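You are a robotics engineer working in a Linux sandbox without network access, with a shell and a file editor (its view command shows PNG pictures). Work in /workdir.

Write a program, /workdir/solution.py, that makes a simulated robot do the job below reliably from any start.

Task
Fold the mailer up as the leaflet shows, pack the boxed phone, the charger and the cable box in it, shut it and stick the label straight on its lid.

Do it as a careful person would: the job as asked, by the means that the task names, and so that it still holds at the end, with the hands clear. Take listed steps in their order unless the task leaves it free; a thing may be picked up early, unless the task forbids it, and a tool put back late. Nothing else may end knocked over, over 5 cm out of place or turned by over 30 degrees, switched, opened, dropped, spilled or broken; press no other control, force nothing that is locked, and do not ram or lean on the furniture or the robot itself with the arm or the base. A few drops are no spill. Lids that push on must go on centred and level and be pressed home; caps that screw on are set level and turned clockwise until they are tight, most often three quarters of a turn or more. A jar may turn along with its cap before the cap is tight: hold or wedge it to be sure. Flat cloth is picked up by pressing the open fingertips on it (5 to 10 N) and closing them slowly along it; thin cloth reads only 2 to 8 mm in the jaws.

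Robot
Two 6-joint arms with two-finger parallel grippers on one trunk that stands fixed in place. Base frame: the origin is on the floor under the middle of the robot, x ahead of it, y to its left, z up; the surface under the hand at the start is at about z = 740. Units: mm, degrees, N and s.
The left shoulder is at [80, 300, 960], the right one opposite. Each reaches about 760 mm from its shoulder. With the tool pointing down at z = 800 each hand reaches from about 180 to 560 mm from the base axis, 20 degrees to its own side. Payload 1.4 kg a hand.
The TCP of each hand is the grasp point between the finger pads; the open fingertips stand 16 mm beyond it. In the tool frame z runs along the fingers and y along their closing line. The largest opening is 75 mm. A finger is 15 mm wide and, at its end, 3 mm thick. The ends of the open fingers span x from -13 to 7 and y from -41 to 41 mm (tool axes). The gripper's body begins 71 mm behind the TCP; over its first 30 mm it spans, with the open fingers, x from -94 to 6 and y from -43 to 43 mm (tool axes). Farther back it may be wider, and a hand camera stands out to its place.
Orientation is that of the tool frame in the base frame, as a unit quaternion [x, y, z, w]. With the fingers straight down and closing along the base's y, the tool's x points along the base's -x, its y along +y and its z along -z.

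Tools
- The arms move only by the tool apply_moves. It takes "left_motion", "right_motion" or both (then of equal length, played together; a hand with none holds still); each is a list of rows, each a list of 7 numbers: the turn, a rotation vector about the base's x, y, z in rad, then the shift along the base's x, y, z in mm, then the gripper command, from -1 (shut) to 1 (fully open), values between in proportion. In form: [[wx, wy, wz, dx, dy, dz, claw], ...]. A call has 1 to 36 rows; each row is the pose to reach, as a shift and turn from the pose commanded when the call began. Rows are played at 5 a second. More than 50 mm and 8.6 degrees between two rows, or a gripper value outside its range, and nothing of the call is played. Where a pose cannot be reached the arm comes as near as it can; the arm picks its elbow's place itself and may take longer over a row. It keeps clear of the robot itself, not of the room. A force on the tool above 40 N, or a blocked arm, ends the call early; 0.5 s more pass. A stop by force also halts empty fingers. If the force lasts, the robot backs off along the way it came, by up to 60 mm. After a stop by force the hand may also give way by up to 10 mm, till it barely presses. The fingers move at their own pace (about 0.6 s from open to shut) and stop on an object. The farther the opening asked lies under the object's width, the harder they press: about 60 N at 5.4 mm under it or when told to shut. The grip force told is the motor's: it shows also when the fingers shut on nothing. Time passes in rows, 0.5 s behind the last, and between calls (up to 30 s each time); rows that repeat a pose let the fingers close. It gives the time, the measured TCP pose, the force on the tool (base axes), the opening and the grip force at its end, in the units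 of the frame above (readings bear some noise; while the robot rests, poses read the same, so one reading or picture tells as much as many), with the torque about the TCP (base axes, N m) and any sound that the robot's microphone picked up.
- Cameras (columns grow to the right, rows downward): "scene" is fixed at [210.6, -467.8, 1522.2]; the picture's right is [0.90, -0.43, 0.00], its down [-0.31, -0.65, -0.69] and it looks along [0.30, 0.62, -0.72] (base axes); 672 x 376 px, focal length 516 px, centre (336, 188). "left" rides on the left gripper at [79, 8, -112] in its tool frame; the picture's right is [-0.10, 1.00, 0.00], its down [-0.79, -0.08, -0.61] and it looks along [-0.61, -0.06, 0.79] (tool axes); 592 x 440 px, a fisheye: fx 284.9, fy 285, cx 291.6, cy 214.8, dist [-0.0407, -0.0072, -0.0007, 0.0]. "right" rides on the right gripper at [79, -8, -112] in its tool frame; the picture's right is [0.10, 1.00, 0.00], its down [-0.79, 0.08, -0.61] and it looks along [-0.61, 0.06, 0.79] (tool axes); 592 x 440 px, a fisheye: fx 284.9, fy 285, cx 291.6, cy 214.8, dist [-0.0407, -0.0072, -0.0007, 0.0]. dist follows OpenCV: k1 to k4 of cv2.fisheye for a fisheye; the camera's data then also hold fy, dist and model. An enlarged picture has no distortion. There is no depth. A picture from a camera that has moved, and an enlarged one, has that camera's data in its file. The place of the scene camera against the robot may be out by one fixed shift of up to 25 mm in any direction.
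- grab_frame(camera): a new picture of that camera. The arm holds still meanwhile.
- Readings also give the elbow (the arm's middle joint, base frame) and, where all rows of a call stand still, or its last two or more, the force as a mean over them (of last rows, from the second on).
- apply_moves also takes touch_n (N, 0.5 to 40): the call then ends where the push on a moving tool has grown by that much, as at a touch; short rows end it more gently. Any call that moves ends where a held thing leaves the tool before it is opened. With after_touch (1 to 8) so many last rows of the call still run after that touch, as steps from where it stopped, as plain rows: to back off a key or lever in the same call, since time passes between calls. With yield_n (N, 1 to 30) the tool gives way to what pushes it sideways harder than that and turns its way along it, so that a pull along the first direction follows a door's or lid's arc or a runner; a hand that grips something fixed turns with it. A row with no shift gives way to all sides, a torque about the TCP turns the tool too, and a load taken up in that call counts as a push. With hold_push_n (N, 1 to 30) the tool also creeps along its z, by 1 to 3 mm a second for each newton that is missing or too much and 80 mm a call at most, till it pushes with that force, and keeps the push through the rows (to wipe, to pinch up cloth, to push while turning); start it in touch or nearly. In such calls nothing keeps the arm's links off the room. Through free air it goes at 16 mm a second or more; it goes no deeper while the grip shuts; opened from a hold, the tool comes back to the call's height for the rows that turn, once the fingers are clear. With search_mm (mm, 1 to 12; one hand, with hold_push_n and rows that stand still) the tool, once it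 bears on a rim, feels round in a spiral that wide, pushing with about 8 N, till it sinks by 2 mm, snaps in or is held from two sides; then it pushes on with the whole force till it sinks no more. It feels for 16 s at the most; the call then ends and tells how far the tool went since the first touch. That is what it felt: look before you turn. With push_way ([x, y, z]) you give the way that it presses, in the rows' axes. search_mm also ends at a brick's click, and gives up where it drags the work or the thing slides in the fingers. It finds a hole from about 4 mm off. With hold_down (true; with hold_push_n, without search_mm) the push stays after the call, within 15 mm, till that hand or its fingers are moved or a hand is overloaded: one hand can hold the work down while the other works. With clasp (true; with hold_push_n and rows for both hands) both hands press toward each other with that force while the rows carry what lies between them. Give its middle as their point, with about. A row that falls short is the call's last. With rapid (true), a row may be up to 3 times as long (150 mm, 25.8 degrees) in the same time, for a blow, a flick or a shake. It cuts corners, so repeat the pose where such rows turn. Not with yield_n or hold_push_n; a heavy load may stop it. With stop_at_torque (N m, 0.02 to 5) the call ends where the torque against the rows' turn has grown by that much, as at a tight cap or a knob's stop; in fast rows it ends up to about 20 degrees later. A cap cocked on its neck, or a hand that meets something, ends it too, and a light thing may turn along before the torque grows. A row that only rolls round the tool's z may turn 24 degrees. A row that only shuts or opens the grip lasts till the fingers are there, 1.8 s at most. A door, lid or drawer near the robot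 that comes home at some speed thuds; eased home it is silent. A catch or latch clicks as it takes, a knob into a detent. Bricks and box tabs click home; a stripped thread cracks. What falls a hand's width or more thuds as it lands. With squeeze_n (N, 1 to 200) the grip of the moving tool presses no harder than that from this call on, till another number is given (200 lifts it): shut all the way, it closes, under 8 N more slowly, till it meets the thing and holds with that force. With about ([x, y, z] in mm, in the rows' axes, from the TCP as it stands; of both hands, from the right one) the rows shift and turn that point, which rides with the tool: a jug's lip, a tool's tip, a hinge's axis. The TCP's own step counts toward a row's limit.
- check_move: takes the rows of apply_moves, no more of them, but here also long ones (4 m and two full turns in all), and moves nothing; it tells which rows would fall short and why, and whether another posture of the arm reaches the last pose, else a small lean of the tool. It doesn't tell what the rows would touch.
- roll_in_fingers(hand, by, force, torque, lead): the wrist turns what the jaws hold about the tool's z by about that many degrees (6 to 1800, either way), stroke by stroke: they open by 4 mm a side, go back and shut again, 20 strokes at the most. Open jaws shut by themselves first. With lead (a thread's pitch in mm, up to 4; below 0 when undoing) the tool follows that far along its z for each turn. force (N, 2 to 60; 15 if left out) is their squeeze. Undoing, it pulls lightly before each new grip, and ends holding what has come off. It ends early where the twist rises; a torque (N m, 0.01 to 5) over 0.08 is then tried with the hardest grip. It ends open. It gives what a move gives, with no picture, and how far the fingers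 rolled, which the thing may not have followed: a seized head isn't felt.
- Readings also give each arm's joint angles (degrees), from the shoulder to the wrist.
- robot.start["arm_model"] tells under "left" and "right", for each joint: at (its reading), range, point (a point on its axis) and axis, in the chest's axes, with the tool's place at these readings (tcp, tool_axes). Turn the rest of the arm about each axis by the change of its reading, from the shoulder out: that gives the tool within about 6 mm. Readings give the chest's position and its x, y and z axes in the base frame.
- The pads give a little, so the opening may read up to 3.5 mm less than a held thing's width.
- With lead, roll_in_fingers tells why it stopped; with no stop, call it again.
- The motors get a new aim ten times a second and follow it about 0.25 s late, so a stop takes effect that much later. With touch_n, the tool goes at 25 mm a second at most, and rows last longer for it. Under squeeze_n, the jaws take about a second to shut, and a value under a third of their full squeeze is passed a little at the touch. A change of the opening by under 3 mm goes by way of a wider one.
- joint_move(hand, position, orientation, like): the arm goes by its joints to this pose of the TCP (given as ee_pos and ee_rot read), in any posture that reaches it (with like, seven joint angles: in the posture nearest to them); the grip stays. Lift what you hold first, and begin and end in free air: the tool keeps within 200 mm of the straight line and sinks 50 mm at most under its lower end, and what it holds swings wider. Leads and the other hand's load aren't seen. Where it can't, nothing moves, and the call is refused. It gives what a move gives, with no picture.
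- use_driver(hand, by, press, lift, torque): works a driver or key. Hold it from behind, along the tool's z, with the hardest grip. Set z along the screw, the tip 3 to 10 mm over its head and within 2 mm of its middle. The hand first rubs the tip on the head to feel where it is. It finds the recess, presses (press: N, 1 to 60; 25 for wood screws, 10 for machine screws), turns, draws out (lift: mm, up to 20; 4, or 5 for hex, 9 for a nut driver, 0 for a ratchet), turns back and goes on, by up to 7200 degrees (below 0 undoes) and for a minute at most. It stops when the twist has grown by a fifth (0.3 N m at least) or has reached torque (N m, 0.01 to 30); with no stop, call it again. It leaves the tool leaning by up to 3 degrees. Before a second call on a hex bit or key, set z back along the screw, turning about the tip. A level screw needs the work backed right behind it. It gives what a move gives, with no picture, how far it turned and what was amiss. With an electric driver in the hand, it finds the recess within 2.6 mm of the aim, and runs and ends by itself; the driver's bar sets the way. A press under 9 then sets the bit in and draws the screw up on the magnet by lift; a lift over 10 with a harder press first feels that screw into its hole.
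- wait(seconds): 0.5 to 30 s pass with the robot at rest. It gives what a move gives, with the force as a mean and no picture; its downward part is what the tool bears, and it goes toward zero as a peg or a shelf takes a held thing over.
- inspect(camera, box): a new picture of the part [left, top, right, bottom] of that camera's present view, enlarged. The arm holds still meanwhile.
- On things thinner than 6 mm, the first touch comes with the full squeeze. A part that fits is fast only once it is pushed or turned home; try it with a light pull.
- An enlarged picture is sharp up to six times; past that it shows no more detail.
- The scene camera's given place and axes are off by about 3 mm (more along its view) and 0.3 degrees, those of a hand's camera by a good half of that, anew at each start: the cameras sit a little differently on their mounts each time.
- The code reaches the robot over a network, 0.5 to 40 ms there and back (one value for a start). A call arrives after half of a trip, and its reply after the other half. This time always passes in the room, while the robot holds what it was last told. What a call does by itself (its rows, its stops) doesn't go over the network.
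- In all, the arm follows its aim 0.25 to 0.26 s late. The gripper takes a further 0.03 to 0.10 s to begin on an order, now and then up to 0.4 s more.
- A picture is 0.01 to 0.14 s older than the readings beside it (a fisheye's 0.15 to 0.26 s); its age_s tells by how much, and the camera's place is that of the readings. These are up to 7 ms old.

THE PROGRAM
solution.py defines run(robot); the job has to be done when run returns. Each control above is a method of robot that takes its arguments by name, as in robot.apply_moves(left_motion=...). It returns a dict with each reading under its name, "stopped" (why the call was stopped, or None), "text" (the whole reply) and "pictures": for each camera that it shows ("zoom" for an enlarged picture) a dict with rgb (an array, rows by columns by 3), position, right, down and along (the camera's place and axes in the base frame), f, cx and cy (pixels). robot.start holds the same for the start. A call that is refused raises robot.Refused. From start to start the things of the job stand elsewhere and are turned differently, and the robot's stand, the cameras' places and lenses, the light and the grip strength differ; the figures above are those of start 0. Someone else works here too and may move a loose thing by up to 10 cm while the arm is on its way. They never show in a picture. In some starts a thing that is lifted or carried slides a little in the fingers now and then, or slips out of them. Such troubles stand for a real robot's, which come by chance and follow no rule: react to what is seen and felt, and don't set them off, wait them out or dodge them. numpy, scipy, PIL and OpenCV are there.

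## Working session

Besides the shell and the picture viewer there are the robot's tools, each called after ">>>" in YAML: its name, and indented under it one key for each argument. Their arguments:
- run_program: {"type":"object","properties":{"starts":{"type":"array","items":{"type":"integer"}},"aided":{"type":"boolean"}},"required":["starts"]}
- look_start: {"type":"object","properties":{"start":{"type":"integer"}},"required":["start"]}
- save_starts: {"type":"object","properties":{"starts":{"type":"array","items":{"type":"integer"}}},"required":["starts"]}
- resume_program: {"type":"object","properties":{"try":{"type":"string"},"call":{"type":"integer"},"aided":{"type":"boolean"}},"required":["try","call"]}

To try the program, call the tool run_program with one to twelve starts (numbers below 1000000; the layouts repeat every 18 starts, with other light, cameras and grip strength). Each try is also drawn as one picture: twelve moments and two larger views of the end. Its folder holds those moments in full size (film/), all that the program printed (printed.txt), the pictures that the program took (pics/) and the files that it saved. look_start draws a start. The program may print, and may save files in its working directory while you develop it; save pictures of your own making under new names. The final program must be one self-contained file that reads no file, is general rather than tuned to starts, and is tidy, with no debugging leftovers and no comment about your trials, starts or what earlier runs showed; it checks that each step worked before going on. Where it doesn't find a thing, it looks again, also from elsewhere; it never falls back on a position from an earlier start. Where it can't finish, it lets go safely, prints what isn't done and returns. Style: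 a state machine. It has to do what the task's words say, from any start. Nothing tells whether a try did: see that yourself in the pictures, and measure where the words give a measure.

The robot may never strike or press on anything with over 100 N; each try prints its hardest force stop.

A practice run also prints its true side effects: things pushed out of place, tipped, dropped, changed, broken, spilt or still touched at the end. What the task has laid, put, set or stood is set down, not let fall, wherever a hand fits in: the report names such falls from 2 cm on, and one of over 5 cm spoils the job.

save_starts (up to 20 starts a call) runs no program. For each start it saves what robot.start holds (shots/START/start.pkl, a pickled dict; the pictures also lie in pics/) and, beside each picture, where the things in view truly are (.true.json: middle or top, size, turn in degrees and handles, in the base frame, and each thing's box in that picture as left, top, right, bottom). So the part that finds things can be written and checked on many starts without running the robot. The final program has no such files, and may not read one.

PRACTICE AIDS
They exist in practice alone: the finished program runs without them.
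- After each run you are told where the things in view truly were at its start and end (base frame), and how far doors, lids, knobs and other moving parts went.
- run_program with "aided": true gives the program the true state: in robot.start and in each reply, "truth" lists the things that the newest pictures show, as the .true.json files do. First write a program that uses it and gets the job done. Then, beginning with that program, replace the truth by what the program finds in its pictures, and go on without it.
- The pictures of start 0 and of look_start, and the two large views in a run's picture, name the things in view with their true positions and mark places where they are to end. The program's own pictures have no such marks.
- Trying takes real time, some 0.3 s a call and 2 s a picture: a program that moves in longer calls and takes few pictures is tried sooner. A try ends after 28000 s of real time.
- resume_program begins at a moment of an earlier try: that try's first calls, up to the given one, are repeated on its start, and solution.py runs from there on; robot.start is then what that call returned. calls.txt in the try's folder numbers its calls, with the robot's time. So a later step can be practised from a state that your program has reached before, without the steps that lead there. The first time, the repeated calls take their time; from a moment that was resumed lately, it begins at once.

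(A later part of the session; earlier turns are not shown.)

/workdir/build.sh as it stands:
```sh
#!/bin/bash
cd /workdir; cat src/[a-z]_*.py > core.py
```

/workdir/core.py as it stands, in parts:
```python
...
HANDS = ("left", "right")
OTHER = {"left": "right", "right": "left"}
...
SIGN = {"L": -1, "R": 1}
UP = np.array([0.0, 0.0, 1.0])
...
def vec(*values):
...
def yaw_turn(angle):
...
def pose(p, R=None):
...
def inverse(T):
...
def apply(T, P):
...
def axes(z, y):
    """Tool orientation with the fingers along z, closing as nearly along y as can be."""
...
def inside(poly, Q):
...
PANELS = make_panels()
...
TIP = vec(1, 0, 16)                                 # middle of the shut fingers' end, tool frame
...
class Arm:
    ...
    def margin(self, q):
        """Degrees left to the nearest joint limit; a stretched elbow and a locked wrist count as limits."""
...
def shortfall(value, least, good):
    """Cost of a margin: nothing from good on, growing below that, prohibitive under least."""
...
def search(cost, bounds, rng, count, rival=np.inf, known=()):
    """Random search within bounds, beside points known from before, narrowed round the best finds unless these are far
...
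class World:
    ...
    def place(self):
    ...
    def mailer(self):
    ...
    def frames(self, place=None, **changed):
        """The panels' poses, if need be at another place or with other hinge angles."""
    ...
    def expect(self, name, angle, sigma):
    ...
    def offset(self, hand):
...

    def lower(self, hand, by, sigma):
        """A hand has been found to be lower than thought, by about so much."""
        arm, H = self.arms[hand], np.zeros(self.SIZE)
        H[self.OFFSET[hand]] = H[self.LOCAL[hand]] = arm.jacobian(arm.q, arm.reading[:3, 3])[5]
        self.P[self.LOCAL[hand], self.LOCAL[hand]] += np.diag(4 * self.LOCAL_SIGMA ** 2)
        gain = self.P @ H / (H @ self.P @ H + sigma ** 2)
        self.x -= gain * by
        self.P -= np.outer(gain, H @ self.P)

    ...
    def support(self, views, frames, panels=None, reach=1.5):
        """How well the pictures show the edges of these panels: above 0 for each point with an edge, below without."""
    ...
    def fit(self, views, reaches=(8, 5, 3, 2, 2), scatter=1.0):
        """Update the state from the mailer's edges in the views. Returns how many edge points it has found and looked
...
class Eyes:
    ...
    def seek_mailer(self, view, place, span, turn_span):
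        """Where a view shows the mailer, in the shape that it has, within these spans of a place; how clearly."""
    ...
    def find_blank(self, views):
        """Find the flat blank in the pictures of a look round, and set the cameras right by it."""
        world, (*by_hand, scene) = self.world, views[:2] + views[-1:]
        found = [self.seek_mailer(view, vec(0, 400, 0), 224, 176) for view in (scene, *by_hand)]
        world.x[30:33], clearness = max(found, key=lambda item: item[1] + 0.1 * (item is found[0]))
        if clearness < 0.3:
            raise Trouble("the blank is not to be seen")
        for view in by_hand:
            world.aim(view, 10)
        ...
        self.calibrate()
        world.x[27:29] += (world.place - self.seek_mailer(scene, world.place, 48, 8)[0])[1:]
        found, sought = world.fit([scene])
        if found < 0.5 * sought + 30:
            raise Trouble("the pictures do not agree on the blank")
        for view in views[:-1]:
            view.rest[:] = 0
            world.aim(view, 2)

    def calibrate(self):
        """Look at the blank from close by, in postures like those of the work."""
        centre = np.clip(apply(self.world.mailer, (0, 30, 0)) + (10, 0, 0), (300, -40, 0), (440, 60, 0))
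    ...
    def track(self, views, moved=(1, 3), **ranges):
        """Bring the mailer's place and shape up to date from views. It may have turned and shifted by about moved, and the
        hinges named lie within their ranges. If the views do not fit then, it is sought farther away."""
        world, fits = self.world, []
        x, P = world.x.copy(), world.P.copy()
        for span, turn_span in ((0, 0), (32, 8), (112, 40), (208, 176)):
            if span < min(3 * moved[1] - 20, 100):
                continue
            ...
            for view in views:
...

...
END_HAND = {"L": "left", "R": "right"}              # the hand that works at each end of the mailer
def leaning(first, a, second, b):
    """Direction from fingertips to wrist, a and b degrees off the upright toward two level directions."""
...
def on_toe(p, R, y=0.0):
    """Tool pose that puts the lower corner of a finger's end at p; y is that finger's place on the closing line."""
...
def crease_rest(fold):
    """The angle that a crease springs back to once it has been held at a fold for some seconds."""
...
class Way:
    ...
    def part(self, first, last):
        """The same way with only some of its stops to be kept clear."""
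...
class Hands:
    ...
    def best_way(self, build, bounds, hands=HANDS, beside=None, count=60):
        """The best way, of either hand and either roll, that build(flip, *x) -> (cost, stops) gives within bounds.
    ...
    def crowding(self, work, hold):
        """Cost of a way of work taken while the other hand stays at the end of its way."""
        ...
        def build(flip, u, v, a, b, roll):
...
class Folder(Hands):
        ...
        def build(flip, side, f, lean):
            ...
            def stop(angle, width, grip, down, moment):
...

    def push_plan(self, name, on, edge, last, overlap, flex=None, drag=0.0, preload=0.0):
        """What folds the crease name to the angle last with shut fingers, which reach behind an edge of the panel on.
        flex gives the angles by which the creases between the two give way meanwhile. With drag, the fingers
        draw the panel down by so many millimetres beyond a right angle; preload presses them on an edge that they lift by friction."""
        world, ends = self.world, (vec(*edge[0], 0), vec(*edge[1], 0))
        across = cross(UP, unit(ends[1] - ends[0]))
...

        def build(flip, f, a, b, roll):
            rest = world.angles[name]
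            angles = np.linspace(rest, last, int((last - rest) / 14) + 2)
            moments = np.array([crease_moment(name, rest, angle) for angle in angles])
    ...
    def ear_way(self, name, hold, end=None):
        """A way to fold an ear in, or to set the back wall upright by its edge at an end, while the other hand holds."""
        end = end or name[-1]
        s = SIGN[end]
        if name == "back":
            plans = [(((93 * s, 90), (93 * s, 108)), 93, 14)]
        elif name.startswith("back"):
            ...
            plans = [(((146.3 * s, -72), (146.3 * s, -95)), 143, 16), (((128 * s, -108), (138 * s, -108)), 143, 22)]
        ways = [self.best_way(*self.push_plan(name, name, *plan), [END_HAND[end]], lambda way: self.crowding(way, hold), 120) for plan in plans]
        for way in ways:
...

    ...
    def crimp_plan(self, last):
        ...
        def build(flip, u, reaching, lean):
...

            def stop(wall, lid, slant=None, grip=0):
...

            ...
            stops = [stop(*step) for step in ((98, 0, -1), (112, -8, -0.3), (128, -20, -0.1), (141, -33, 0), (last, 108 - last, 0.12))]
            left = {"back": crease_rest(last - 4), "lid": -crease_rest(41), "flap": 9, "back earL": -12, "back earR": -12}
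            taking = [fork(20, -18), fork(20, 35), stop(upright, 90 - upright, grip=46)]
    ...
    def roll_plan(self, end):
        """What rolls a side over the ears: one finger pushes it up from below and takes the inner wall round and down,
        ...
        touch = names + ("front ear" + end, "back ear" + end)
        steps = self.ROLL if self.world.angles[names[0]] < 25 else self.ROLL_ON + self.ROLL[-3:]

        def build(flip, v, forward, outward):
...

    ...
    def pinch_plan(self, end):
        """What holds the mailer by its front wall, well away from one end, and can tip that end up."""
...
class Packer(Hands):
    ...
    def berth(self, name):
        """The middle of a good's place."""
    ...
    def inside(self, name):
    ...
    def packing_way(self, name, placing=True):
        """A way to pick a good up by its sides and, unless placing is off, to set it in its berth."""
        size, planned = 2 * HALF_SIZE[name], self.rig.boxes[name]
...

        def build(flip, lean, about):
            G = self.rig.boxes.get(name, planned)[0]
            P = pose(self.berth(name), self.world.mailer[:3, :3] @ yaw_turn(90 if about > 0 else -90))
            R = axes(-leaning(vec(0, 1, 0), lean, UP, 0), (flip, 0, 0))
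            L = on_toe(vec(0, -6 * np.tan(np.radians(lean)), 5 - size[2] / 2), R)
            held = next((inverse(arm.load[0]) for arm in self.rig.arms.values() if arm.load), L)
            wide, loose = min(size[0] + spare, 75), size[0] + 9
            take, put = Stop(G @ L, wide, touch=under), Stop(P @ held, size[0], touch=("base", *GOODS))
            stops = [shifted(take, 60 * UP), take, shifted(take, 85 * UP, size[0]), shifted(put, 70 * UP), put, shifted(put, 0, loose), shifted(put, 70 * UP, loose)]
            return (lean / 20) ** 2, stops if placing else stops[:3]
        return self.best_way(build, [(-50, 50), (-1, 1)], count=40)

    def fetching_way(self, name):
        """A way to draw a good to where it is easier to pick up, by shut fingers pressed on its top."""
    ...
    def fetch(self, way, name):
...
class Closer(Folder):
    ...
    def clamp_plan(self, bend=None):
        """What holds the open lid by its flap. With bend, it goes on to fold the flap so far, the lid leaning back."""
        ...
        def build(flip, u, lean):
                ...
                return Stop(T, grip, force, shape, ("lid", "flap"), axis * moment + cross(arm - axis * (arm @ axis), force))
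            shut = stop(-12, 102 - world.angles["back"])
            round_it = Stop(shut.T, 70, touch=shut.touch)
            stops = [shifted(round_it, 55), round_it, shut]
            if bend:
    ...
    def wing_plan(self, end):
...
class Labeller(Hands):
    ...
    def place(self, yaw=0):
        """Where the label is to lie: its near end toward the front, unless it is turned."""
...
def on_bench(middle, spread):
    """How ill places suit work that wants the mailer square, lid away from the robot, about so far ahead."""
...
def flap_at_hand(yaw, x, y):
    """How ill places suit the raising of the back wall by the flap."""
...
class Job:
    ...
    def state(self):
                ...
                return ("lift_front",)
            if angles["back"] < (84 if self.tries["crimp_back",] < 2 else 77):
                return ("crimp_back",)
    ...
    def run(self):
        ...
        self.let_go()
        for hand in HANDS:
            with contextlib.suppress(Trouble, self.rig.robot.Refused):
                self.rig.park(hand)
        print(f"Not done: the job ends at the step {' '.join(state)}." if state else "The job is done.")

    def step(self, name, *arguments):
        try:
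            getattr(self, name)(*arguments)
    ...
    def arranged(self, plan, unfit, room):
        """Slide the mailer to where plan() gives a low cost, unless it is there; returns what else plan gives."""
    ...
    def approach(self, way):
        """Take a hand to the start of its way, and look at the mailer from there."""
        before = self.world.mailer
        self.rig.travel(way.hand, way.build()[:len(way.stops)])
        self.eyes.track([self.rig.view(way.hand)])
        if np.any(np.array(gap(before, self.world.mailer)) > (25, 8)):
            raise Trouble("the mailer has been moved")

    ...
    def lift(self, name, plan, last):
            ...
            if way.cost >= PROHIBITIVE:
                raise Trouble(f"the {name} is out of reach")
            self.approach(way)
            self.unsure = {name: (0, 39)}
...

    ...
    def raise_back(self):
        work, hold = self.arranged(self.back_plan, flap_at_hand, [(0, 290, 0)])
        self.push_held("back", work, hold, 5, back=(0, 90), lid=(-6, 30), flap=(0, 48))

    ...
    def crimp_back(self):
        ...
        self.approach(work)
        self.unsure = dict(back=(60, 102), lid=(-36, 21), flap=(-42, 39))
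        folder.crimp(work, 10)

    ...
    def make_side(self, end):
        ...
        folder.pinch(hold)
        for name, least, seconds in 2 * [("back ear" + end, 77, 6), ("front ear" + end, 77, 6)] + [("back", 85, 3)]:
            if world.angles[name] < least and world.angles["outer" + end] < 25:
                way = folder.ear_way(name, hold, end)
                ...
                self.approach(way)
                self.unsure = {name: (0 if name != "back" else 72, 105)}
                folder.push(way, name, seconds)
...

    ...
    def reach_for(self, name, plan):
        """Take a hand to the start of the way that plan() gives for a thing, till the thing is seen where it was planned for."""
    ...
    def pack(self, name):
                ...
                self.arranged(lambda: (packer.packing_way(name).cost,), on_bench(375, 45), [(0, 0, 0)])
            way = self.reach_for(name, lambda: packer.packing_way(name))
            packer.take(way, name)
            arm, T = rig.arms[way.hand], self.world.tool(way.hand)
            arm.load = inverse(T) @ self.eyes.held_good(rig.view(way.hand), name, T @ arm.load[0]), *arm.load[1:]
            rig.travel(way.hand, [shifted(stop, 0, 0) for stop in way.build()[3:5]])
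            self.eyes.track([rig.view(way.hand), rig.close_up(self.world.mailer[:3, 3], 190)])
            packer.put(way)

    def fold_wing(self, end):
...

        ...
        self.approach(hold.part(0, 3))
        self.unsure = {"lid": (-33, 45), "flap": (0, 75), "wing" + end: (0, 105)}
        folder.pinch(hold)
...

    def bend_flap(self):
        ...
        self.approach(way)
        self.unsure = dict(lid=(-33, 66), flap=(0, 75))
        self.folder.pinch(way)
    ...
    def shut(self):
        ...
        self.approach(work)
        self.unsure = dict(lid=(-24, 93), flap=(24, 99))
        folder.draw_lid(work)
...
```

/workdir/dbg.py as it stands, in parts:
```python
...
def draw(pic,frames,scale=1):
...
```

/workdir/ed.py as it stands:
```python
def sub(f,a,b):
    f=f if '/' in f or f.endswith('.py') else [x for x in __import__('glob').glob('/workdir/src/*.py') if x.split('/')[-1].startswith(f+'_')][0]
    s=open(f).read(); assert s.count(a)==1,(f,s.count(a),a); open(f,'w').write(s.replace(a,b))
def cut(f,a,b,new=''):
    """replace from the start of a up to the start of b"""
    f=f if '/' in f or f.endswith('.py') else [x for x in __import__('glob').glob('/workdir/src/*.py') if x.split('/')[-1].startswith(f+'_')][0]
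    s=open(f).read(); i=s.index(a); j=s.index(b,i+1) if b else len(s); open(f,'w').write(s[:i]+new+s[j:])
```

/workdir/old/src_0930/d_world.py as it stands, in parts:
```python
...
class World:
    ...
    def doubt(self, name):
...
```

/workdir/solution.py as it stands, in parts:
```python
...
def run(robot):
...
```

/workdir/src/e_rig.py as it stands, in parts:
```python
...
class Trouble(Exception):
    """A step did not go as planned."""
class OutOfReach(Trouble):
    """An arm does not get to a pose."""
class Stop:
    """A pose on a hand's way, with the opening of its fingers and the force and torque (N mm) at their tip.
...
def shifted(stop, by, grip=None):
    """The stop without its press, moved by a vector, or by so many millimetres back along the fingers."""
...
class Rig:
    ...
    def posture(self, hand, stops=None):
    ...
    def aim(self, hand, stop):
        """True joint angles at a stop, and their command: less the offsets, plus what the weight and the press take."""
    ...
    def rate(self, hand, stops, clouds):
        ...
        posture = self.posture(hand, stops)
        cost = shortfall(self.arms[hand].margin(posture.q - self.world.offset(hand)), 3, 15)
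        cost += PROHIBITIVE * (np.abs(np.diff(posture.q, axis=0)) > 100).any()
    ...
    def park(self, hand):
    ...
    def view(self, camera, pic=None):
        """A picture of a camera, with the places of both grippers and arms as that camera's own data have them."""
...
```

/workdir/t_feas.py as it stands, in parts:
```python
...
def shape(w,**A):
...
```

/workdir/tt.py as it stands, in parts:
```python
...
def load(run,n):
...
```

View /workdir/tmp.png

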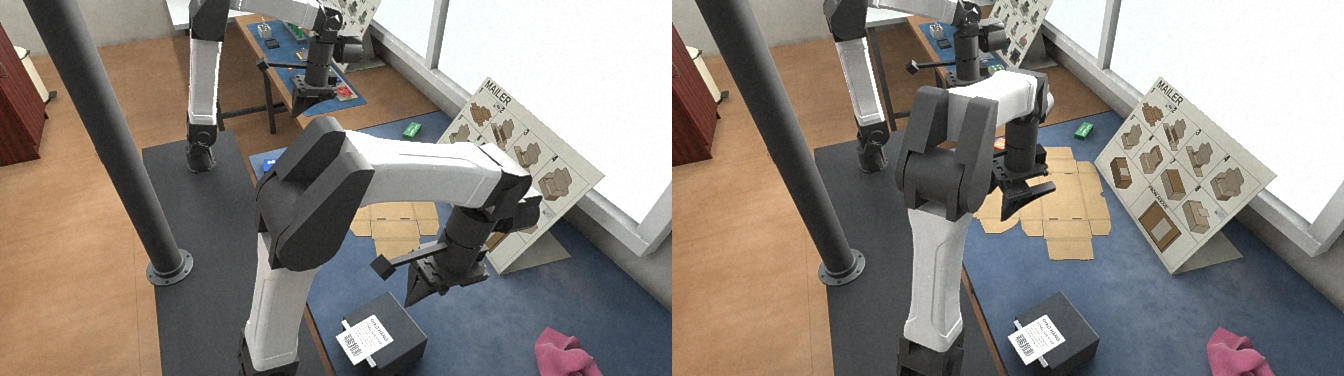

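```bash
cd /workdir && export OMP_NUM_THREADS=1; cp -r src old/src_1625 && python - <<'P'
from ed import *
# survey
sub('f','''        world.x[27:29] += (world.place - self.seek_mailer(scene, world.place, 48, 8)[0])[1:]
        found, sought = world.fit([scene])
''','''        for hand in HANDS:
            self.rig.park(hand)
        scenes = [scene, self.rig.view("scene")]
        seen, _ = max((self.seek_mailer(view, world.place, 48, 8) for view in scenes), key=lambda item: item[1])
        world.x[27:29] += (world.place - seen)[1:]
        found, sought = world.fit(scenes)
''')
# track: the hand may be off instead
sub('f','''If the views do not fit then, it is sought farther away."""''','''If the views do not fit then, it is sought farther away, or the hand is doubted."""''')
sub('f','''        for span, turn_span in ((0, 0), (32, 8), (112, 40), (208, 176)):
            if span < min''','''        for span, turn_span, askew in ((0, 0, 0), (32, 8, 0), (0, 0, 8), (112, 40, 0), (208, 176, 0)):
            if span < min''')
sub('f','''                view.rest[:] = 0
            if span:''','''                view.rest[:] = 0
                if askew and view.camera in HANDS:
                    world.doubt(view.camera, 6)
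                    world.aim(view, askew)
            if span:''')
sub('d','''    def lower(self, hand, by, sigma):''','''    def doubt(self, hand, times):
        """An arm's local offsets may be so many times as large as usual."""
        self.P[self.LOCAL[hand], self.LOCAL[hand]] += np.diag((times * self.LOCAL_SIGMA) ** 2)

    def lower(self, hand, by, sigma):''')
sub('d','''        self.P[self.LOCAL[hand], self.LOCAL[hand]] += np.diag(4 * self.LOCAL_SIGMA ** 2)
''','''        self.doubt(hand, 2)
''')
sub('z','''        self.eyes.track([self.rig.view(way.hand)])
        if np.any''','''        with contextlib.suppress(*[Trouble] * bool(self.folder.holding)):
            self.eyes.track([self.rig.view(way.hand)])
        if np.any''')
sub('z','''and look at the mailer from there."""''','''and look at the mailer from there. One that is held need not be recognised."""''')
sub('e','''cost = shortfall(self.arms[hand].margin(posture.q - self.world.offset(hand)), 3, 15)''','''cost = 2 * shortfall(self.arms[hand].margin(posture.q - self.world.offset(hand)), 3, 14)''')
# ears
sub('g','''flex=None, drag=0.0, preload=0.0):''','''flex=None, drag=0.0, preload=0.0, first=np.inf):''')
sub('g','''preload presses them on an edge that they lift by friction."""''','''preload presses them on an edge that they lift by friction.
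        They begin at the angle first, if the crease is not seen to be farther back."""''')
sub('g','''            rest = world.angles[name]
            angles = np.linspace(rest, last''','''            rest = min(world.angles[name], first)
            angles = np.linspace(rest, last''')
sub('g','''        s = SIGN[end]
        if name == "back":
            plans''','''        s, angle = SIGN[end], self.world.angles[name]
        first = angle - 4 if angle > 25 else min(angle - 3, -36 if name.startswith("back") else -13)
        if name == "back":
            plans''')
sub('g','''self.push_plan(name, name, *plan), [END''','''self.push_plan(name, name, *plan, first=first), [END''')
sub('g','''"lid": -crease_rest(41), "flap": 9, "back earL": -12, "back earR": -12}''','''"lid": -crease_rest(46), "flap": 11, "back earL": -33, "back earR": -33}''')
sub('z','''dict(back=(60, 102), lid=(-36, 21), flap=(-42, 39))''','''{"back": (60, 102), "lid": (-39, 21), "flap": (-42, 39), "back earL": (-54, -6), "back earR": (-54, -6)}''')
sub('z','''{name: (0 if name != "back" else 72, 105)}''','''{name: (-66 if name != "back" else 72, 105)}''')
sub('z','''(84 if self.tries["crimp_back",] < 2 else 77)''','''(82 if self.tries["crimp_back",] < 2 else 77)''')
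# roll on
sub('g','''        steps = self.ROLL if self.world.angles[names[0]] < 25 else self.ROLL_ON + self.ROLL[-3:]
''','''        outer, _, inner = (self.world.angles[name] for name in names)
        steps = self.ROLL if outer < 25 else self.ROLL_ON[:3] + self.ROLL[8:] if inner < 43 else self.ROLL_ON + self.ROLL[-3:]
''')
# clamp
sub('i','''            shut = stop(-12, 102 - world.angles["back"])
            round_it = Stop(shut.T, 70, touch=shut.touch)
''','''            lid = np.clip(world.angles["lid"] + 7, -24, -12)
            shut = stop(lid, 90 - lid - world.angles["back"])
            round_it = Stop(pose(shut.T[:3, 3], shut.T[:3, :3]), 70, touch=shut.touch)
            edges = [apply(world.frames(**shape)["flap"], (u, 270, 0)) for shape in ({}, shut.shape)]
            round_it = shifted(round_it, 0.8 * (edges[0] - edges[1]) * (1, 1, 0))
''')
sub('i','''Stop(pose(shut.T[:3, 3], shut.T[:3, :3]), 70, touch=shut.touch)
            edges = [apply(world.frames(**shape)["flap"], (u, 270, 0)) for shape in ({}, shut.shape)]
            round_it = shifted(round_it, 0.8 * (edges[0] - edges[1]) * (1, 1, 0))
''','''shifted(Stop(shut.T, 70, touch=shut.touch), 0.8 * (seen - held) * (1, 1, 0))
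''')
sub('i','''            round_it = shifted(Stop(shut.T, 70''','''            seen, held = (apply(world.frames(**shape)["flap"], (u, 270, 0)) for shape in ({}, shut.shape))
            round_it = shifted(Stop(shut.T, 70''')
sub('z','''{"lid": (-33, 45), "flap": (0, 75), "wing"''','''{"lid": (-39, 45), "flap": (0, 75), "wing"''')
sub('z','''dict(lid=(-33, 66), flap=(0, 75))''','''dict(lid=(-39, 66), flap=(0, 75))''')
sub('z','''dict(lid=(-24, 93), flap=(24, 99))''','''dict(lid=(-33, 93), flap=(24, 99))''')
# charger by either pair of sides
sub('h','''        def build(flip, lean, about):
            G = self.rig.boxes.get(name, planned)[0]
            P = pose(self.berth(name), self.world.mailer[:3, :3] @ yaw_turn(90 if about > 0 else -90))
            R = axes(-leaning(vec(0, 1, 0), lean, UP, 0), (flip, 0, 0))
            L = on_toe(vec(0, -6 * np.tan(np.radians(lean)), 5 - size[2] / 2), R)
''','''        def build(flip, lean, about, by_ends):
            quarter = int(by_ends > 0 and size[1] < 50)
            G, Q, width = self.rig.boxes.get(name, planned)[0], pose((0, 0, 0), yaw_turn(90 * quarter)), size[quarter]
            P = pose(self.berth(name), self.world.mailer[:3, :3] @ yaw_turn((90 if about > 0 else -90) - 90 * quarter))
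            R = axes(-leaning(vec(0, 1, 0), lean, UP, 0), (flip, 0, 0))
            L = Q @ on_toe(vec(0, -6 * np.tan(np.radians(lean)), 5 - size[2] / 2), R)
''')
sub('h','''min(size[0] + spare, 75), size[0] + 9''','''min(width + spare, 75), width + 9''')
sub('h','''Stop(P @ held, size[0], touch''','''Stop(P @ held, width, touch''')
sub('h','''shifted(take, 85 * UP, size[0])''','''shifted(take, 85 * UP, width)''')
sub('h','''return (lean / 20) ** 2, stops if placing else stops[:3]
        return self.best_way(build, [(-50, 50), (-1, 1)], count=40)''','''return (lean / 20) ** 2 + 2 * quarter, stops if placing else stops[:3]
        return self.best_way(build, [(-50, 50), (-1, 1), (-1, 1)], count=50)''')
sub('h','''by its sides and, unless placing is off''','''by its sides, or a short one by its ends, and, unless placing is off''')
sub('z','''                raise Trouble(f"the {name} is out of reach")
            views = []''','''                raise OutOfReach(f"the {name} is out of reach")
            views = []''')
sub('z','''            way = self.reach_for(name, lambda: packer.packing_way(name))
''','''            try:
                way = self.reach_for(name, lambda: packer.packing_way(name))
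            except OutOfReach:
                if packer.inside(name):
                    raise
                return packer.fetch(self.reach_for(name, lambda: packer.fetching_way(name)), name)
''')
# a place where raising has failed loses favour
sub('z','''        work, hold = self.arranged(self.back_plan, flap_at_hand, [(0, 290, 0)])
''','''        def unfit(*place):
            return flap_at_hand(*place) + 8 * max(self.tries["raise_back",] - 2, 0) * on_bench(320, 60)(*place)
        work, hold = self.arranged(self.back_plan, unfit, [(0, 290, 0)])
''')
P
./build.sh; sed -n '/^def shifted/,/^$/p' src/e_rig.py; for n in 68 108 121; do python tt.py 095_start30 $n | tail -n +2; done;  python tt.py 095_start26 $(grep -m1 FAILED runs/095_start26/out.txt | awk '{print $2}') | tail -n +2
```

```text
def shifted(stop, by, grip=None):
    """The stop without its press, moved by a vector, or by so many millimetres back along the fingers."""
    shift = by if np.ndim(by) else -by * stop.T[:3, 2]
    return Stop(pose(stop.T[:3, 3] + shift, stop.T[:3, :3]), stop.grip if grip is None else grip, shape=stop.shape, touch=stop.touch)

63 158 d[-2 11 1] 
72 168 d[-0 10 24] 
187 203 d[-3 14 -4] 
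67 156 d[-2 18 1] 
79 159 d[0 22 28] 
162 174 d[-3 13 -4] 
16 165 d[-2 13 -3] 
55 166 d[-3 27 -5] 
145 164 d[-3 16 -4] 
29 142 d[1 1 2] back earR:-13!-35
34 122 d[0 8 -29] back earR:-12!-35
48 145 d[0 -1 -1] back earR:-23!-35
43 172 d[14 30 -54] back earR:-11!-35
53 277 d[28 58 -138] back earR:-14!-35
the mailer is not where or as it should be
```

```bash
cd /workdir && export OMP_NUM_THREADS=1; cat > t3.py <<'P'
from tt import *
import glob,sys
for f in sorted(glob.glob('runs/095_start*/tr_*.pkl'))[int(sys.argv[1])::2]:
    rec=pickle.load(open(f,'rb')); R=dict(rec['ranges']); run=f.split('/')[1]; n=int(f[-8:-4])
    if R.get('back')==(60,102):
        R={"back": (60, 102), "lid": (-39, 21), "flap": (-42, 39), "back earL": (-54, -6), "back earR": (-54, -6)}
        job,views,rec=load(run,n); w=job.world
        for e in 'LR': w.expect('back ear'+e,-33,8)
    elif len(R)==1 and 'ear' in list(R)[0]:
        R={list(R)[0]:(-66,105)}; job,views,rec=load(run,n); w=job.world
    else: continue
    try: job.eyes.track(views,rec['moved'],**R)
    except Trouble as e: print(e)
    print(run[4:],n,' '.join(f"{k.replace('back ear','be').replace('front ear','fe')}:{w.angles[k]:.0f}/{rec['true'].get(k,0)}" for k in R if k not in('flap','lid')),flush=True)
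P
(python t3.py 0 > a.txt &  python t3.py 1 > b.txt; wait); cat a.txt b.txt | sort | awk '{if($1!=p){printf "\n%s ",$1;p=$1}; $1=""; printf "%s |",$0}'
```

```text
start19  184 back:93/105 beL:-42/-42 beR:-42/-42 | 252 beL:-42/-42 | 271 feL:87/84 | 334 beR:-43/-41 | 353 feR:87/84 | 368 beR:-43/-41 |
start20  186 back:90/91 beL:-39/-38 beR:-39/-38 | 290 beR:-38/-38 | 310 feR:88/87 | 408 beL:86/83 | 428 feL:87/86 |
start21  130 back:87/96 beL:-20/-20 beR:-33/-20 | 186 beR:88/86 | 205 feR:83/80 |
start22  176 back:93/93 beL:-43/-42 beR:-33/-42 | 228 beL:-43/-42 | 247 feL:83/83 | 265 beL:-42/-42 |
start24  152 back:91/102 beL:-37/-73 beR:-33/-36 | 216 beR:84/84 | 235 feR:-1/86 | 254 feR:-1/86 | 337 feR:90/90 | 393 beL:93/90 | 412 feL:84/81 |
start25  166 back:86/86 beL:-19/-19 beR:-33/-19 | 225 back:94/109 beL:-45/-19 beR:-33/-44 | 251 beR:80/-44 | 270 feR:68/66 | 284 feR:85/84 | 374 beL:-45/-44 | 393 feL:81/80 |
start26  146 back:91/91 beL:-36/-35 beR:-33/-35 | 217 beL:94/92 | 237 feL:87/85 | 325 beR:89/86 | 345 feR:-2/76 | 364 feR:-1/85 |
start28  186 back:86/117 beL:-20/-19 beR:-20/0 | 251 beR:89/87 | 270 feR:-1/83 | 289 feR:-1/75 | 359 beL:90/89 | 378 feL:86/85 |
start31  146 back:90/99 beL:-37/-36 beR:-37/-71 | 226 beR:86/84 | 245 feR:87/85 | 324 beL:95/92 | 343 feL:89/88 |
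start32  191 back:91/104 beL:-33/-39 beR:-40/-39 | 247 beL:-39/-39 | 266 feL:75/73 | 279 feL:88/86 | 346 beR:82/79 | 369 feR:97/96 |
```

```bash
cd /workdir && export OMP_NUM_THREADS=1; python - <<'P'
from tt import *
ims=[]
for run,n,name in (('095_start24',235,'front earR'),('095_start28',270,'front earR'),('095_start25',251,'back earR'),('095_start31',245,'front earR')):
    job,views,rec=load(run,n); w=job.world; e=w.angles[name]
    pan=PANELS[name]['carries']
    print(run,round(e),rec['true'][name],[[ (a,round(w.support([v],w.frames(**{name:a}),pan,2.0))) for a in (-44,-12,-6,0,6,70,76,82,88,94)] for v in views])
    if len(ims)<2:
        w.x[w.HINGE[name]]=0; a=[draw(w.pic(v),w.frames(),1) for v in views]; h=max(i.shape[0] for i in a)
        ims.append(np.hstack([np.pad(i,((0,h-i.shape[0]),(0,0),(0,0))) for i in a]))
cv2.imwrite('tmp.png',np.vstack(ims))
P
```

```text
095_start24 83 86 [[(-44, -7), (-12, 0), (-6, 0), (0, -2), (6, 3), (70, -2), (76, -2), (82, 0), (88, 2), (94, 1)], [(-44, 0), (-12, 0), (-6, 0), (0, 0), (6, 0), (70, 0), (76, 0), (82, 0), (88, 0), (94, 0)]]
095_start28 83 83 [[(-44, -1), (-12, -7), (-6, -4), (0, 4), (6, 3), (70, -1), (76, -1), (82, -1), (88, 4), (94, 4)], [(-44, -5), (-12, -7), (-6, -5), (0, 4), (6, 3), (70, 0), (76, 0), (82, 0), (88, 0), (94, 0)]]
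095_start25 83 -44 [[(-44, -6), (-12, -4), (-6, -5), (0, -5), (6, -5), (70, -5), (76, -3), (82, -1), (88, -3), (94, -5)], [(-44, 0), (-12, 0), (-6, 0), (0, 0), (6, 0), (70, 0), (76, 0), (82, 0), (88, 0), (94, 0)]]
095_start31 83 85 [[(-44, 0), (-12, -3), (-6, 2), (0, 5), (6, 2), (70, -1), (76, 0), (82, 0), (88, 6), (94, 5)], [(-44, 0), (-12, 0), (-6, 0), (0, 0), (6, 0), (70, 0), (76, 0), (82, 0), (88, 0), (94, 0)]]
```

View /workdir/tmp.png

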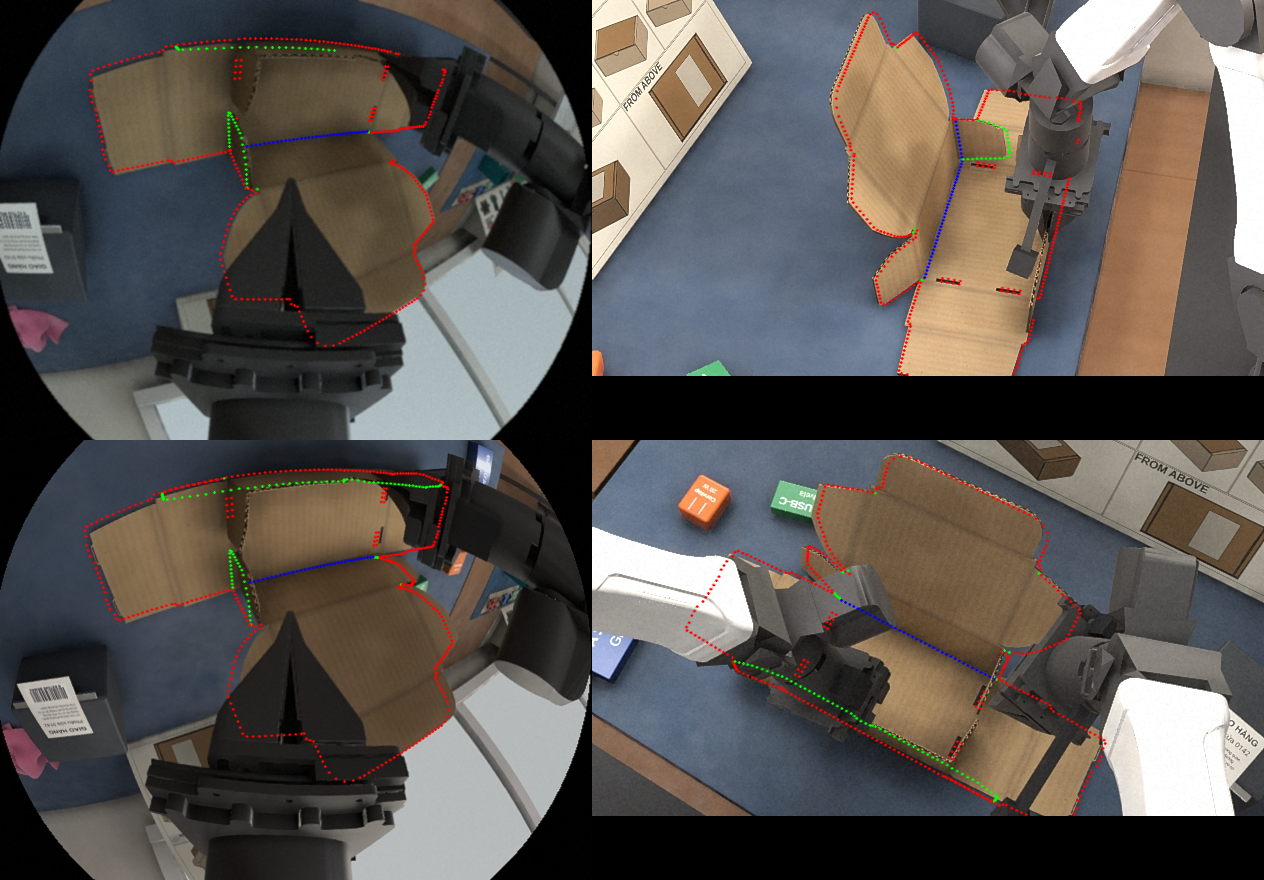

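```bash
cd /workdir && export OMP_NUM_THREADS=1; python - <<'P'
from ed import *
sub('z','''        for name, least, seconds in 2 * [("back ear" + end, 77, 6), ("front ear" + end, 77, 6)] + [("back", 85, 3)]:
''','''        for name, least, seconds, lowest in 2 * [("back ear" + end, 77, 6, -66), ("front ear" + end, 77, 6, 27)] + [("back", 85, 3, 72)]:
''')
sub('z','''{name: (-66 if name != "back" else 72, 105)}''','''{name: (lowest, 105)}''')
sub('g','''-36 if name.startswith("back")''','''-42 if name.startswith("back")''')
P
./build.sh; cat > t1.py <<'P'
from ckl import *
import sys,time
def side(run,n,ear):
    job=load(run,n); f=job.folder; w=job.world
    for e in 'LR': w.expect('back ear'+e,ear,3)
    for e in 'LR':
        h=END_HAND[e]
        roll=f.best_way(*f.roll_plan(e),[h]); hold=f.best_way(*f.pinch_plan(e),[OTHER[h]],lambda way:f.crowding(roll,way),30)
        b=f.ear_way('back ear'+e,hold); fr=f.ear_way('front ear'+e,hold)
        print(run,w.place.round(),e,'roll',round(roll.cost),'hold',round(hold.cost),'be',round(b.cost),'fe',round(fr.cost),flush=True)
def wing(run,n):
    job=load(run,n); f=job.folder; w=job.world
    for e,bend in (('L',None),('R',106)):
        h=END_HAND[e]; work=f.best_way(*f.wing_plan(e),[h],None,100); hold=f.best_way(*f.clamp_plan(bend),[OTHER[h]],lambda way:f.crowding(work,way.part(0,3)),40)
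        M=inverse(w.mailer)
        print(run,w.place.round(),round(w.angles['lid']),e,round(work.cost),round(hold.cost),round(f.crowding(work,hold.part(0,3))),[apply(M,apply(s.T,TIP)).round() for s in hold.stops[1:3]],apply(M@w.frames()['flap'],(0,280,0)).round(),flush=True)
if sys.argv[1]=='a':
    side('095_start19',217,-43); side('095_start22',204,-43); side('095_start25',226,-46); side('095_start21',161,-20)
else:
    wing('095_start24',586); wing('095_start26',480); wing('095_start28',500)
    for run,n in (('095_start31',414),('095_start25',486),('095_start24',515)):
        job=load(run,n); print(run,[round(job.packer.packing_way('charger',p).cost) for p in (False,True)])
P
(python t1.py a > a.txt 2>&1 &  python t1.py b > b.txt 2>&1; wait); cat a.txt b.txt
```

```text
095_start19 [-102.  426.  -76.] L roll 1 hold 0 be 313 fe 0
095_start19 [-102.  426.  -76.] R roll 1 hold 0 be 440 fe 0
095_start22 [-78. 384.  -8.] L roll 2 hold 0 be 312 fe 0
095_start22 [-78. 384.  -8.] R roll 213 hold 0 be 427 fe 0
095_start25 [-90. 397.  43.] L roll 2 hold 0 be 444 fe 0
095_start25 [-90. 397.  43.] R roll 1 hold 0 be 573 fe 0
095_start21 [-95. 394.   9.] L roll 1 hold 0 be 313 fe 0
095_start21 [-95. 394.   9.] R roll 2 hold 0 be 6 fe 0
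095_start24 [-89. 361.  33.] -28 L 0 2 0 [array([  1., 126., 178.]), array([  1., 107., 178.])] [  0. 133. 204.]
095_start24 [-89. 361.  33.] -28 R 0 1 0 [array([ -0., 126., 178.]), array([ -0., 107., 178.])] [  0. 133. 204.]
095_start26 [-95. 370.  78.] -24 L 0 2 0 [array([  6., 120., 181.]), array([  6., 101., 181.])] [  0. 128. 207.]
095_start26 [-95. 370.  78.] -24 R 0 1 0 [array([  6., 120., 181.]), array([  6., 101., 181.])] [  0. 128. 207.]
095_start28 [-89. 385.  -5.] -20 L 0 2 0 [array([  3., 112., 183.]), array([  3.,  94., 183.])] [ -0. 119. 211.]
095_start28 [-89. 385.  -5.] -20 R 0 2 0 [array([ -0., 112., 183.]), array([ -0.,  94., 183.])] [ -0. 119. 211.]
095_start31 [5, 5]
095_start25 [4, 4]
095_start24 [6, 6]
```

```bash
cd /workdir && export OMP_NUM_THREADS=1; cat > t1.py <<'P'
from ckl import *
import sys,time
def side(run,n,ear,ends='LR'):
    job=load(run,n); f=job.folder; w=job.world
    for e in 'LR': w.expect('back ear'+e,ear,3)
    for e in ends:
        h=END_HAND[e]; s=SIGN[e]; name='back ear'+e
        for first in (-30,-36,-44):
            t=time.time(); way=f.best_way(*f.push_plan(name,name,((146.3*s,72),(146.3*s,90)),142,16,None,8,first=first),[h],None,120) if not w.expect(name,first,3) else 0
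            print(run,w.place.round(),round(w.angles['lid']),e,first,round(way.cost),round(time.time()-t,1),flush=True)
        why(job,way)
if sys.argv[1]=='a': side('095_start25',226,-30)
else: side('095_start21',161,-20)
P
(python t1.py a > a.txt 2>&1 &  python t1.py b > b.txt 2>&1; wait); cat a.txt b.txt; python -c "
from core import *
print(PANELS['back earR']['poly'],PANELS['wingR']['poly'])"
```

```text
095_start25 [-90. 397.  43.] -24 L -30 127 2.0
095_start25 [-90. 397.  43.] -24 L -36 12 1.8
095_start25 [-90. 397.  43.] -24 L -44 21 1.9
    left 21.0 tip[-127. 114. 27.] az-153 tilt58 x[ 0.5 -0.9 0. ] -> tip[-60. 26. 9.] az-153 tilt58 x[ 0.5 -0.9 0. ]
    margin [22. 24. 24. 23. 23. 23. 23. 23. 23. 24. 24. 25. 26. 27. 28. 29. 30.] worst q [ -8.  47. 106.  -1.  37.  40.] table 12.0 {}
    card wingL:50 innerL:33 wingL:26 innerL:29 innerL:28 outerL:22 outerL:20 outerL:19 outerL:19 outerL:19 outerL:19 outerL:19 outerL:17 base:15 base:12 base:9 front earL:3
095_start25 [-90. 397.  43.] -24 R -30 122 1.3
095_start25 [-90. 397.  43.] -24 R -36 241 2.0
095_start25 [-90. 397.  43.] -24 R -44 359 1.9
    right 359.1 tip[140. 115. 24.] az-51 tilt48 x[ 0.8 -0.1 -0.6] -> tip[62. 27. 10.] az-51 tilt48 x[ 0.8 -0.1 -0.6]
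    margin [48. 54. 53. 50. 46. 43. 40. 38. 37. 36. 35. 35. 35. 37. 39. 42. 44.] worst q [ 32.  29. 140. -40.  81. -35.] table 18.0 {'label': 6, 'feeder': 11}
    card wingR:1 wingR:-14 wingR:-14 wingR:-14 wingR:-9 wingR:5 outerR:15 outerR:15 outerR:14 outerR:13 front earR:11 front earR:5 front earR:1 front earR:-2 front earR:-5 front:-4 front:-4
095_start21 [-95. 394.   9.] -17 L -30 6 1.8
095_start21 [-95. 394.   9.] -17 L -36 9 1.8
095_start21 [-95. 394.   9.] -17 L -44 14 1.7
    left 13.7 tip[-126. 118. 20.] az-158 tilt57 x[ 0.4 -0.9 -0. ] -> tip[-61. 29. 14.] az-158 tilt57 x[ 0.4 -0.9 -0. ]
    margin [19. 20. 20. 20. 20. 20. 19. 20. 20. 20. 21. 21. 22. 23. 24. 25. 25.] worst q [-3. 54. 92. 12. 34. 25.] table 22.0 {'charger': 10, 'cable box': 10}
    card innerL:50 wingL:31 wingL:24 innerL:26 innerL:26 outerL:22 outerL:20 outerL:21 outerL:23 outerL:24 outerL:25 outerL:25 base:24 wingL:22 wingL:12 wingL:2 wingL:-2
095_start21 [-95. 394.   9.] -17 R -30 6 1.9
095_start21 [-95. 394.   9.] -17 R -36 6 1.7
095_start21 [-95. 394.   9.] -17 R -44 9 1.8
    right 8.7 tip[129. 134. 17.] az-15 tilt56 x[ 0.5 0.7 -0.5] -> tip[58. 28. 12.] az-15 tilt56 x[ 0.5 0.7 -0.5]
    margin [14. 19. 20. 19. 19. 19. 19. 21. 22. 24. 27. 29. 31. 32. 33. 35. 37.] worst q [   5.   38.  119.   -8.   41. -104.] table 16.0 {'leaflet': 23}
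    card wingR:32 wingR:-1 wingR:-0 wingR:13 wingR:24 outerR:32 outerR:25 outerR:19 outerR:19 outerR:21 outerR:22 outerR:22 outerR:21 front earR:16 front earR:10 front earR:4 front earR:0
[[ 93.   60.4]
 [142.   60.4]
 [146.3  64.5]
 [146.3  98.4]
 [121.  112. ]
 [ 93.  114. ]] [[ 85.2 119. ]
 [ 95.3 120.6]
 [107.2 127.8]
 [117.8 138.4]
 [134.8 165.2]
 [134.8 203.7]
 [ 85.2 220.8]]
```

```bash
cd /workdir && cat > t2.py <<'P'
import re,glob,sys
for f in sorted(glob.glob(f'runs/{sys.argv[1]}*/log.txt')):
    L=[l for l in open(f)]
    for i,l in enumerate(L):
        if 'crimp<crimp_back' in l and re.search(r'back=1[3-9]\d',l):
            g=lambda k,l=l:(re.search(r'\b'+k+r'=(-?\d+)',l) or [0,'.'])[1]
            m=re.findall(r'([LR])\[([^\]]*)\] e\[([^\]]*)\] felt\[([^\]]*)\]',l)
            after=next((x for x in L[i:] if re.search(r'fly<|land<',x) and re.search(r'back=(\d+)',x) and int(g('back',x))<100),'')
            print(f.split('/')[1][4:],'back',g('back'),'lid',g('lid'),'be',g('beL'),g('beR'),[(h,t,e,ft) for h,t,e,ft in m],'-> back',g('back',after),'lid',g('lid',after),'be',g('beL',after),g('beR',after))
P
python t2.py 095 | sed "s/[',()]//g" | cut -c1-170; python t2.py 093 | sed "s/[',()]//g" | cut -c1-170 | head -14
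```

```text
start19 back 143 lid -33 be -11 . [R 34.4 -30.7 109.  5.5 -8.2 0.5 -2 3 -28] -> back 91 lid -24 be . -42
start20 back 143 lid -33 be . -11 [R 58. -28. 114.3 7.7 -4.2 1.6 -3 1 -25] -> back 91 lid . be . -38
start21 back 141 lid -30 be . -8 [L -42.6 -25.4 107.2 -6.4 -2.7 -1.9 1 0 -16] -> back 86 lid -18 be . -20
start22 back 144 lid -34 be -13 . [L -31.3 -29.8 110.6 -4.3 -7.1 1.3 1 3 -29] -> back 93 lid -26 be -42 .
start24 back 142 lid -33 be . -11 [L -45.6 -28.6 112.4 -6.4 -4.8 -0.1 3 2 -20] -> back 91 lid -25 be . -36
start25 back 142 lid -31 be -10 . [L -32.7 -26.5 112.8 -2.6 -3.7 3.1 1 1 -26] -> back 86 lid -19 be -19 .
start26 back 143 lid -33 be -11 . [L -35.5 -28.4 112.4 -3.6 -5.2 1.4 3 3 -20] -> back 91 lid -21 be -35 .
start31 back 142 lid -32 be -9 . [R 43.9 -30.5 110.8 8.1 -6.7 -2.  -2 1 -23] -> back 91 lid -21 be . -36
```

```bash
cd /workdir && for s in 19 21 25 26 28 31; do n=$(grep -n 'crimp<crimp_back' runs/095_start$s/log.txt | head -12 | tail -9 | head -1 | cut -d: -f1); echo "-- $s"; awk "NR>=$n && NR<=$n+12" runs/095_start$s/log.txt | grep -E 'crimp<|pause' | sed -E 's/(front|flap|outer.|fe.)=-?[0-9]+ ?//g; s/crimp<crimp_back//; s/ m\[.*//; s/\.[0-9]//g' | cut -c1-150; done
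```

```text
-- 19
170 t414  L[-111 -27 -1] e[-7. -3 -3. ] felt[0 -1 -19] F22 R[12 134 153] e[1 -1 -11] felt[0 0 2] F7 o75/0 |
174 t419  L[-111 -27 -1] e[-6 -3 -3. ] felt[0 -1 -18] F22 R[33 61 146] e[4 -1 0] felt[-1 0 0] F7 o2/47 | lid=4
178 t428  R[34 -30 109. ] e[5 -8 0] felt[-2 3 -28] F30 o2/48 | lid=-33 beL=-11 back=143
180 t442  R[29 72 145] e[0 3 0] felt[0 -1 0] F13 o2/48 | lid=-24 beL=-42 back=105
181 t445  R[37 121 230] e[-0 2 1] felt[0 -1 0] F9 o74/0 | beL=-42 lid=-24
-- 21
117 t237  L[-17 112 176] e[1 -0 2] felt[0 0 0] F3 o73/0 R[95 -32 -3] e[0 -4. -4] felt[1 0 -14] F20 | back=64
120 t243  L[-36. 61 145] e[0 -0 -0] felt[0 0 1] F6 o2/56 R[95 -32 -3] e[0 -3 -4] felt[1 0 -14] F19 |
124 t251  L[-42 -25 107] e[-6 -2 -1] felt[1 0 -16] F24 o2/56 | lid=-30 beR=-8 back=141
126 t266  L[-37 72 147] e[-1 3. 1] felt[0 0 1] F12 o2/56 | lid=-16 beR=-20 back=96
127 t269  L[-45 121 234] e[-0 1 5. ] felt[0 0 0] F13 o74/0 | beR=-20 lid=-18
-- 25
155 t311  L[-28 64 148] e[1 2. 1] felt[0 -1 -1] F7 o2/55 R[96 -30 -4] e[1 -2 -4] felt[0 0 -16] F19 | lid=8 back=82
160 t322  L[-32 -26 112] e[-2 -3 3] felt[1 1 -26] F22 o2/55 | lid=-31 back=142 beL=-10
162 t337  L[-29 72. 147] e[0 2 1] felt[0 -1 0] F12 o2/55 | lid=-17 back=98 beL=-19 beR=-19
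163 t340  L[-41 121 229] e[-1 1 1] felt[0 -1 -1] F15 o74/0 | lid=-19 back=86 beL=-19 beR=-19
-- 26
132 t274  L[-15. 110 168] e[0 -2 -5] felt[-1 0 0] F3 o73/0 R[105 -27 -3] e[2 -3 -2] felt[1 -1 -15] F22 | back=64
135 t279  L[-32. 62 150] e[-0 -0 2] felt[0 0 0] F4 o2/57 R[105 -27. -3] e[2. -3 -2] felt[1 -1 -15] F22 | lid=4
140 t291  L[-35 -28 112] e[-3 -5 1] felt[3 3 -20] F26 o2/57 | lid=-33 back=143 beL=-11
142 t306  L[-32 72 149] e[-1. 3 2] felt[0 -1 0] F13 o2/57 | lid=-22 back=102 beL=-35 beR=-35
143 t309  L[-40 121 235] e[-0 2 5] felt[0 0 0] F10 o74/0 | lid=-21 back=91 beL=-35
-- 28
169 t353  L[-51 -7 -2] e[-0 2 -2] felt[-1 -2 -11] F16 R[34. 118 171] e[-0 -0 -0] felt[0 1 0] F3 o75/0 | lid=16 back=51
176 t362  L[-51 -7 -2] e[-0 2 -2] felt[-1 -2 -12] F16 R[53 65 148] e[-1 3 0] felt[1 -2 2] F9 o2/56 | lid=13 back=78
180 t370  R[56 -28 114] e[1 -5 3] felt[-2 3 -26] F21 o2/57 | lid=-32 beL=-10
182 t385  R[55 74. 146] e[0 4 -0] felt[0 0 0] F14 o2/57 | lid=-18 beL=-19
-- 31
132 t274  L[-107 -31 1] e[-0 -1 -0] felt[0 0 -18] F23 R[14 120. 174] e[-1 -0 1] felt[0 0 0] F4 o74/0 | back=62
136 t279  L[-107 -31 1. ] e[-0 -2. -0] felt[0 0 -18] F23 R[40 61 148] e[4 -0 -2. ] felt[-1 0 1] F8 o2/10 |
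140 t287  R[43 -30 110] e[8 -6 -2. ] felt[-2 1 -23] F27 o2/60 | lid=-32 beL=-9 back=142
142 t302  R[37 73 150] e[1 3 1] felt[0 -1 0] F13 o2/60 | lid=-20 beL=-36 back=99
143 t304  R[45 121 222] e[-0 1 -5] felt[1 0 1] F6 o74/0 | beL=-36 lid=-21
```

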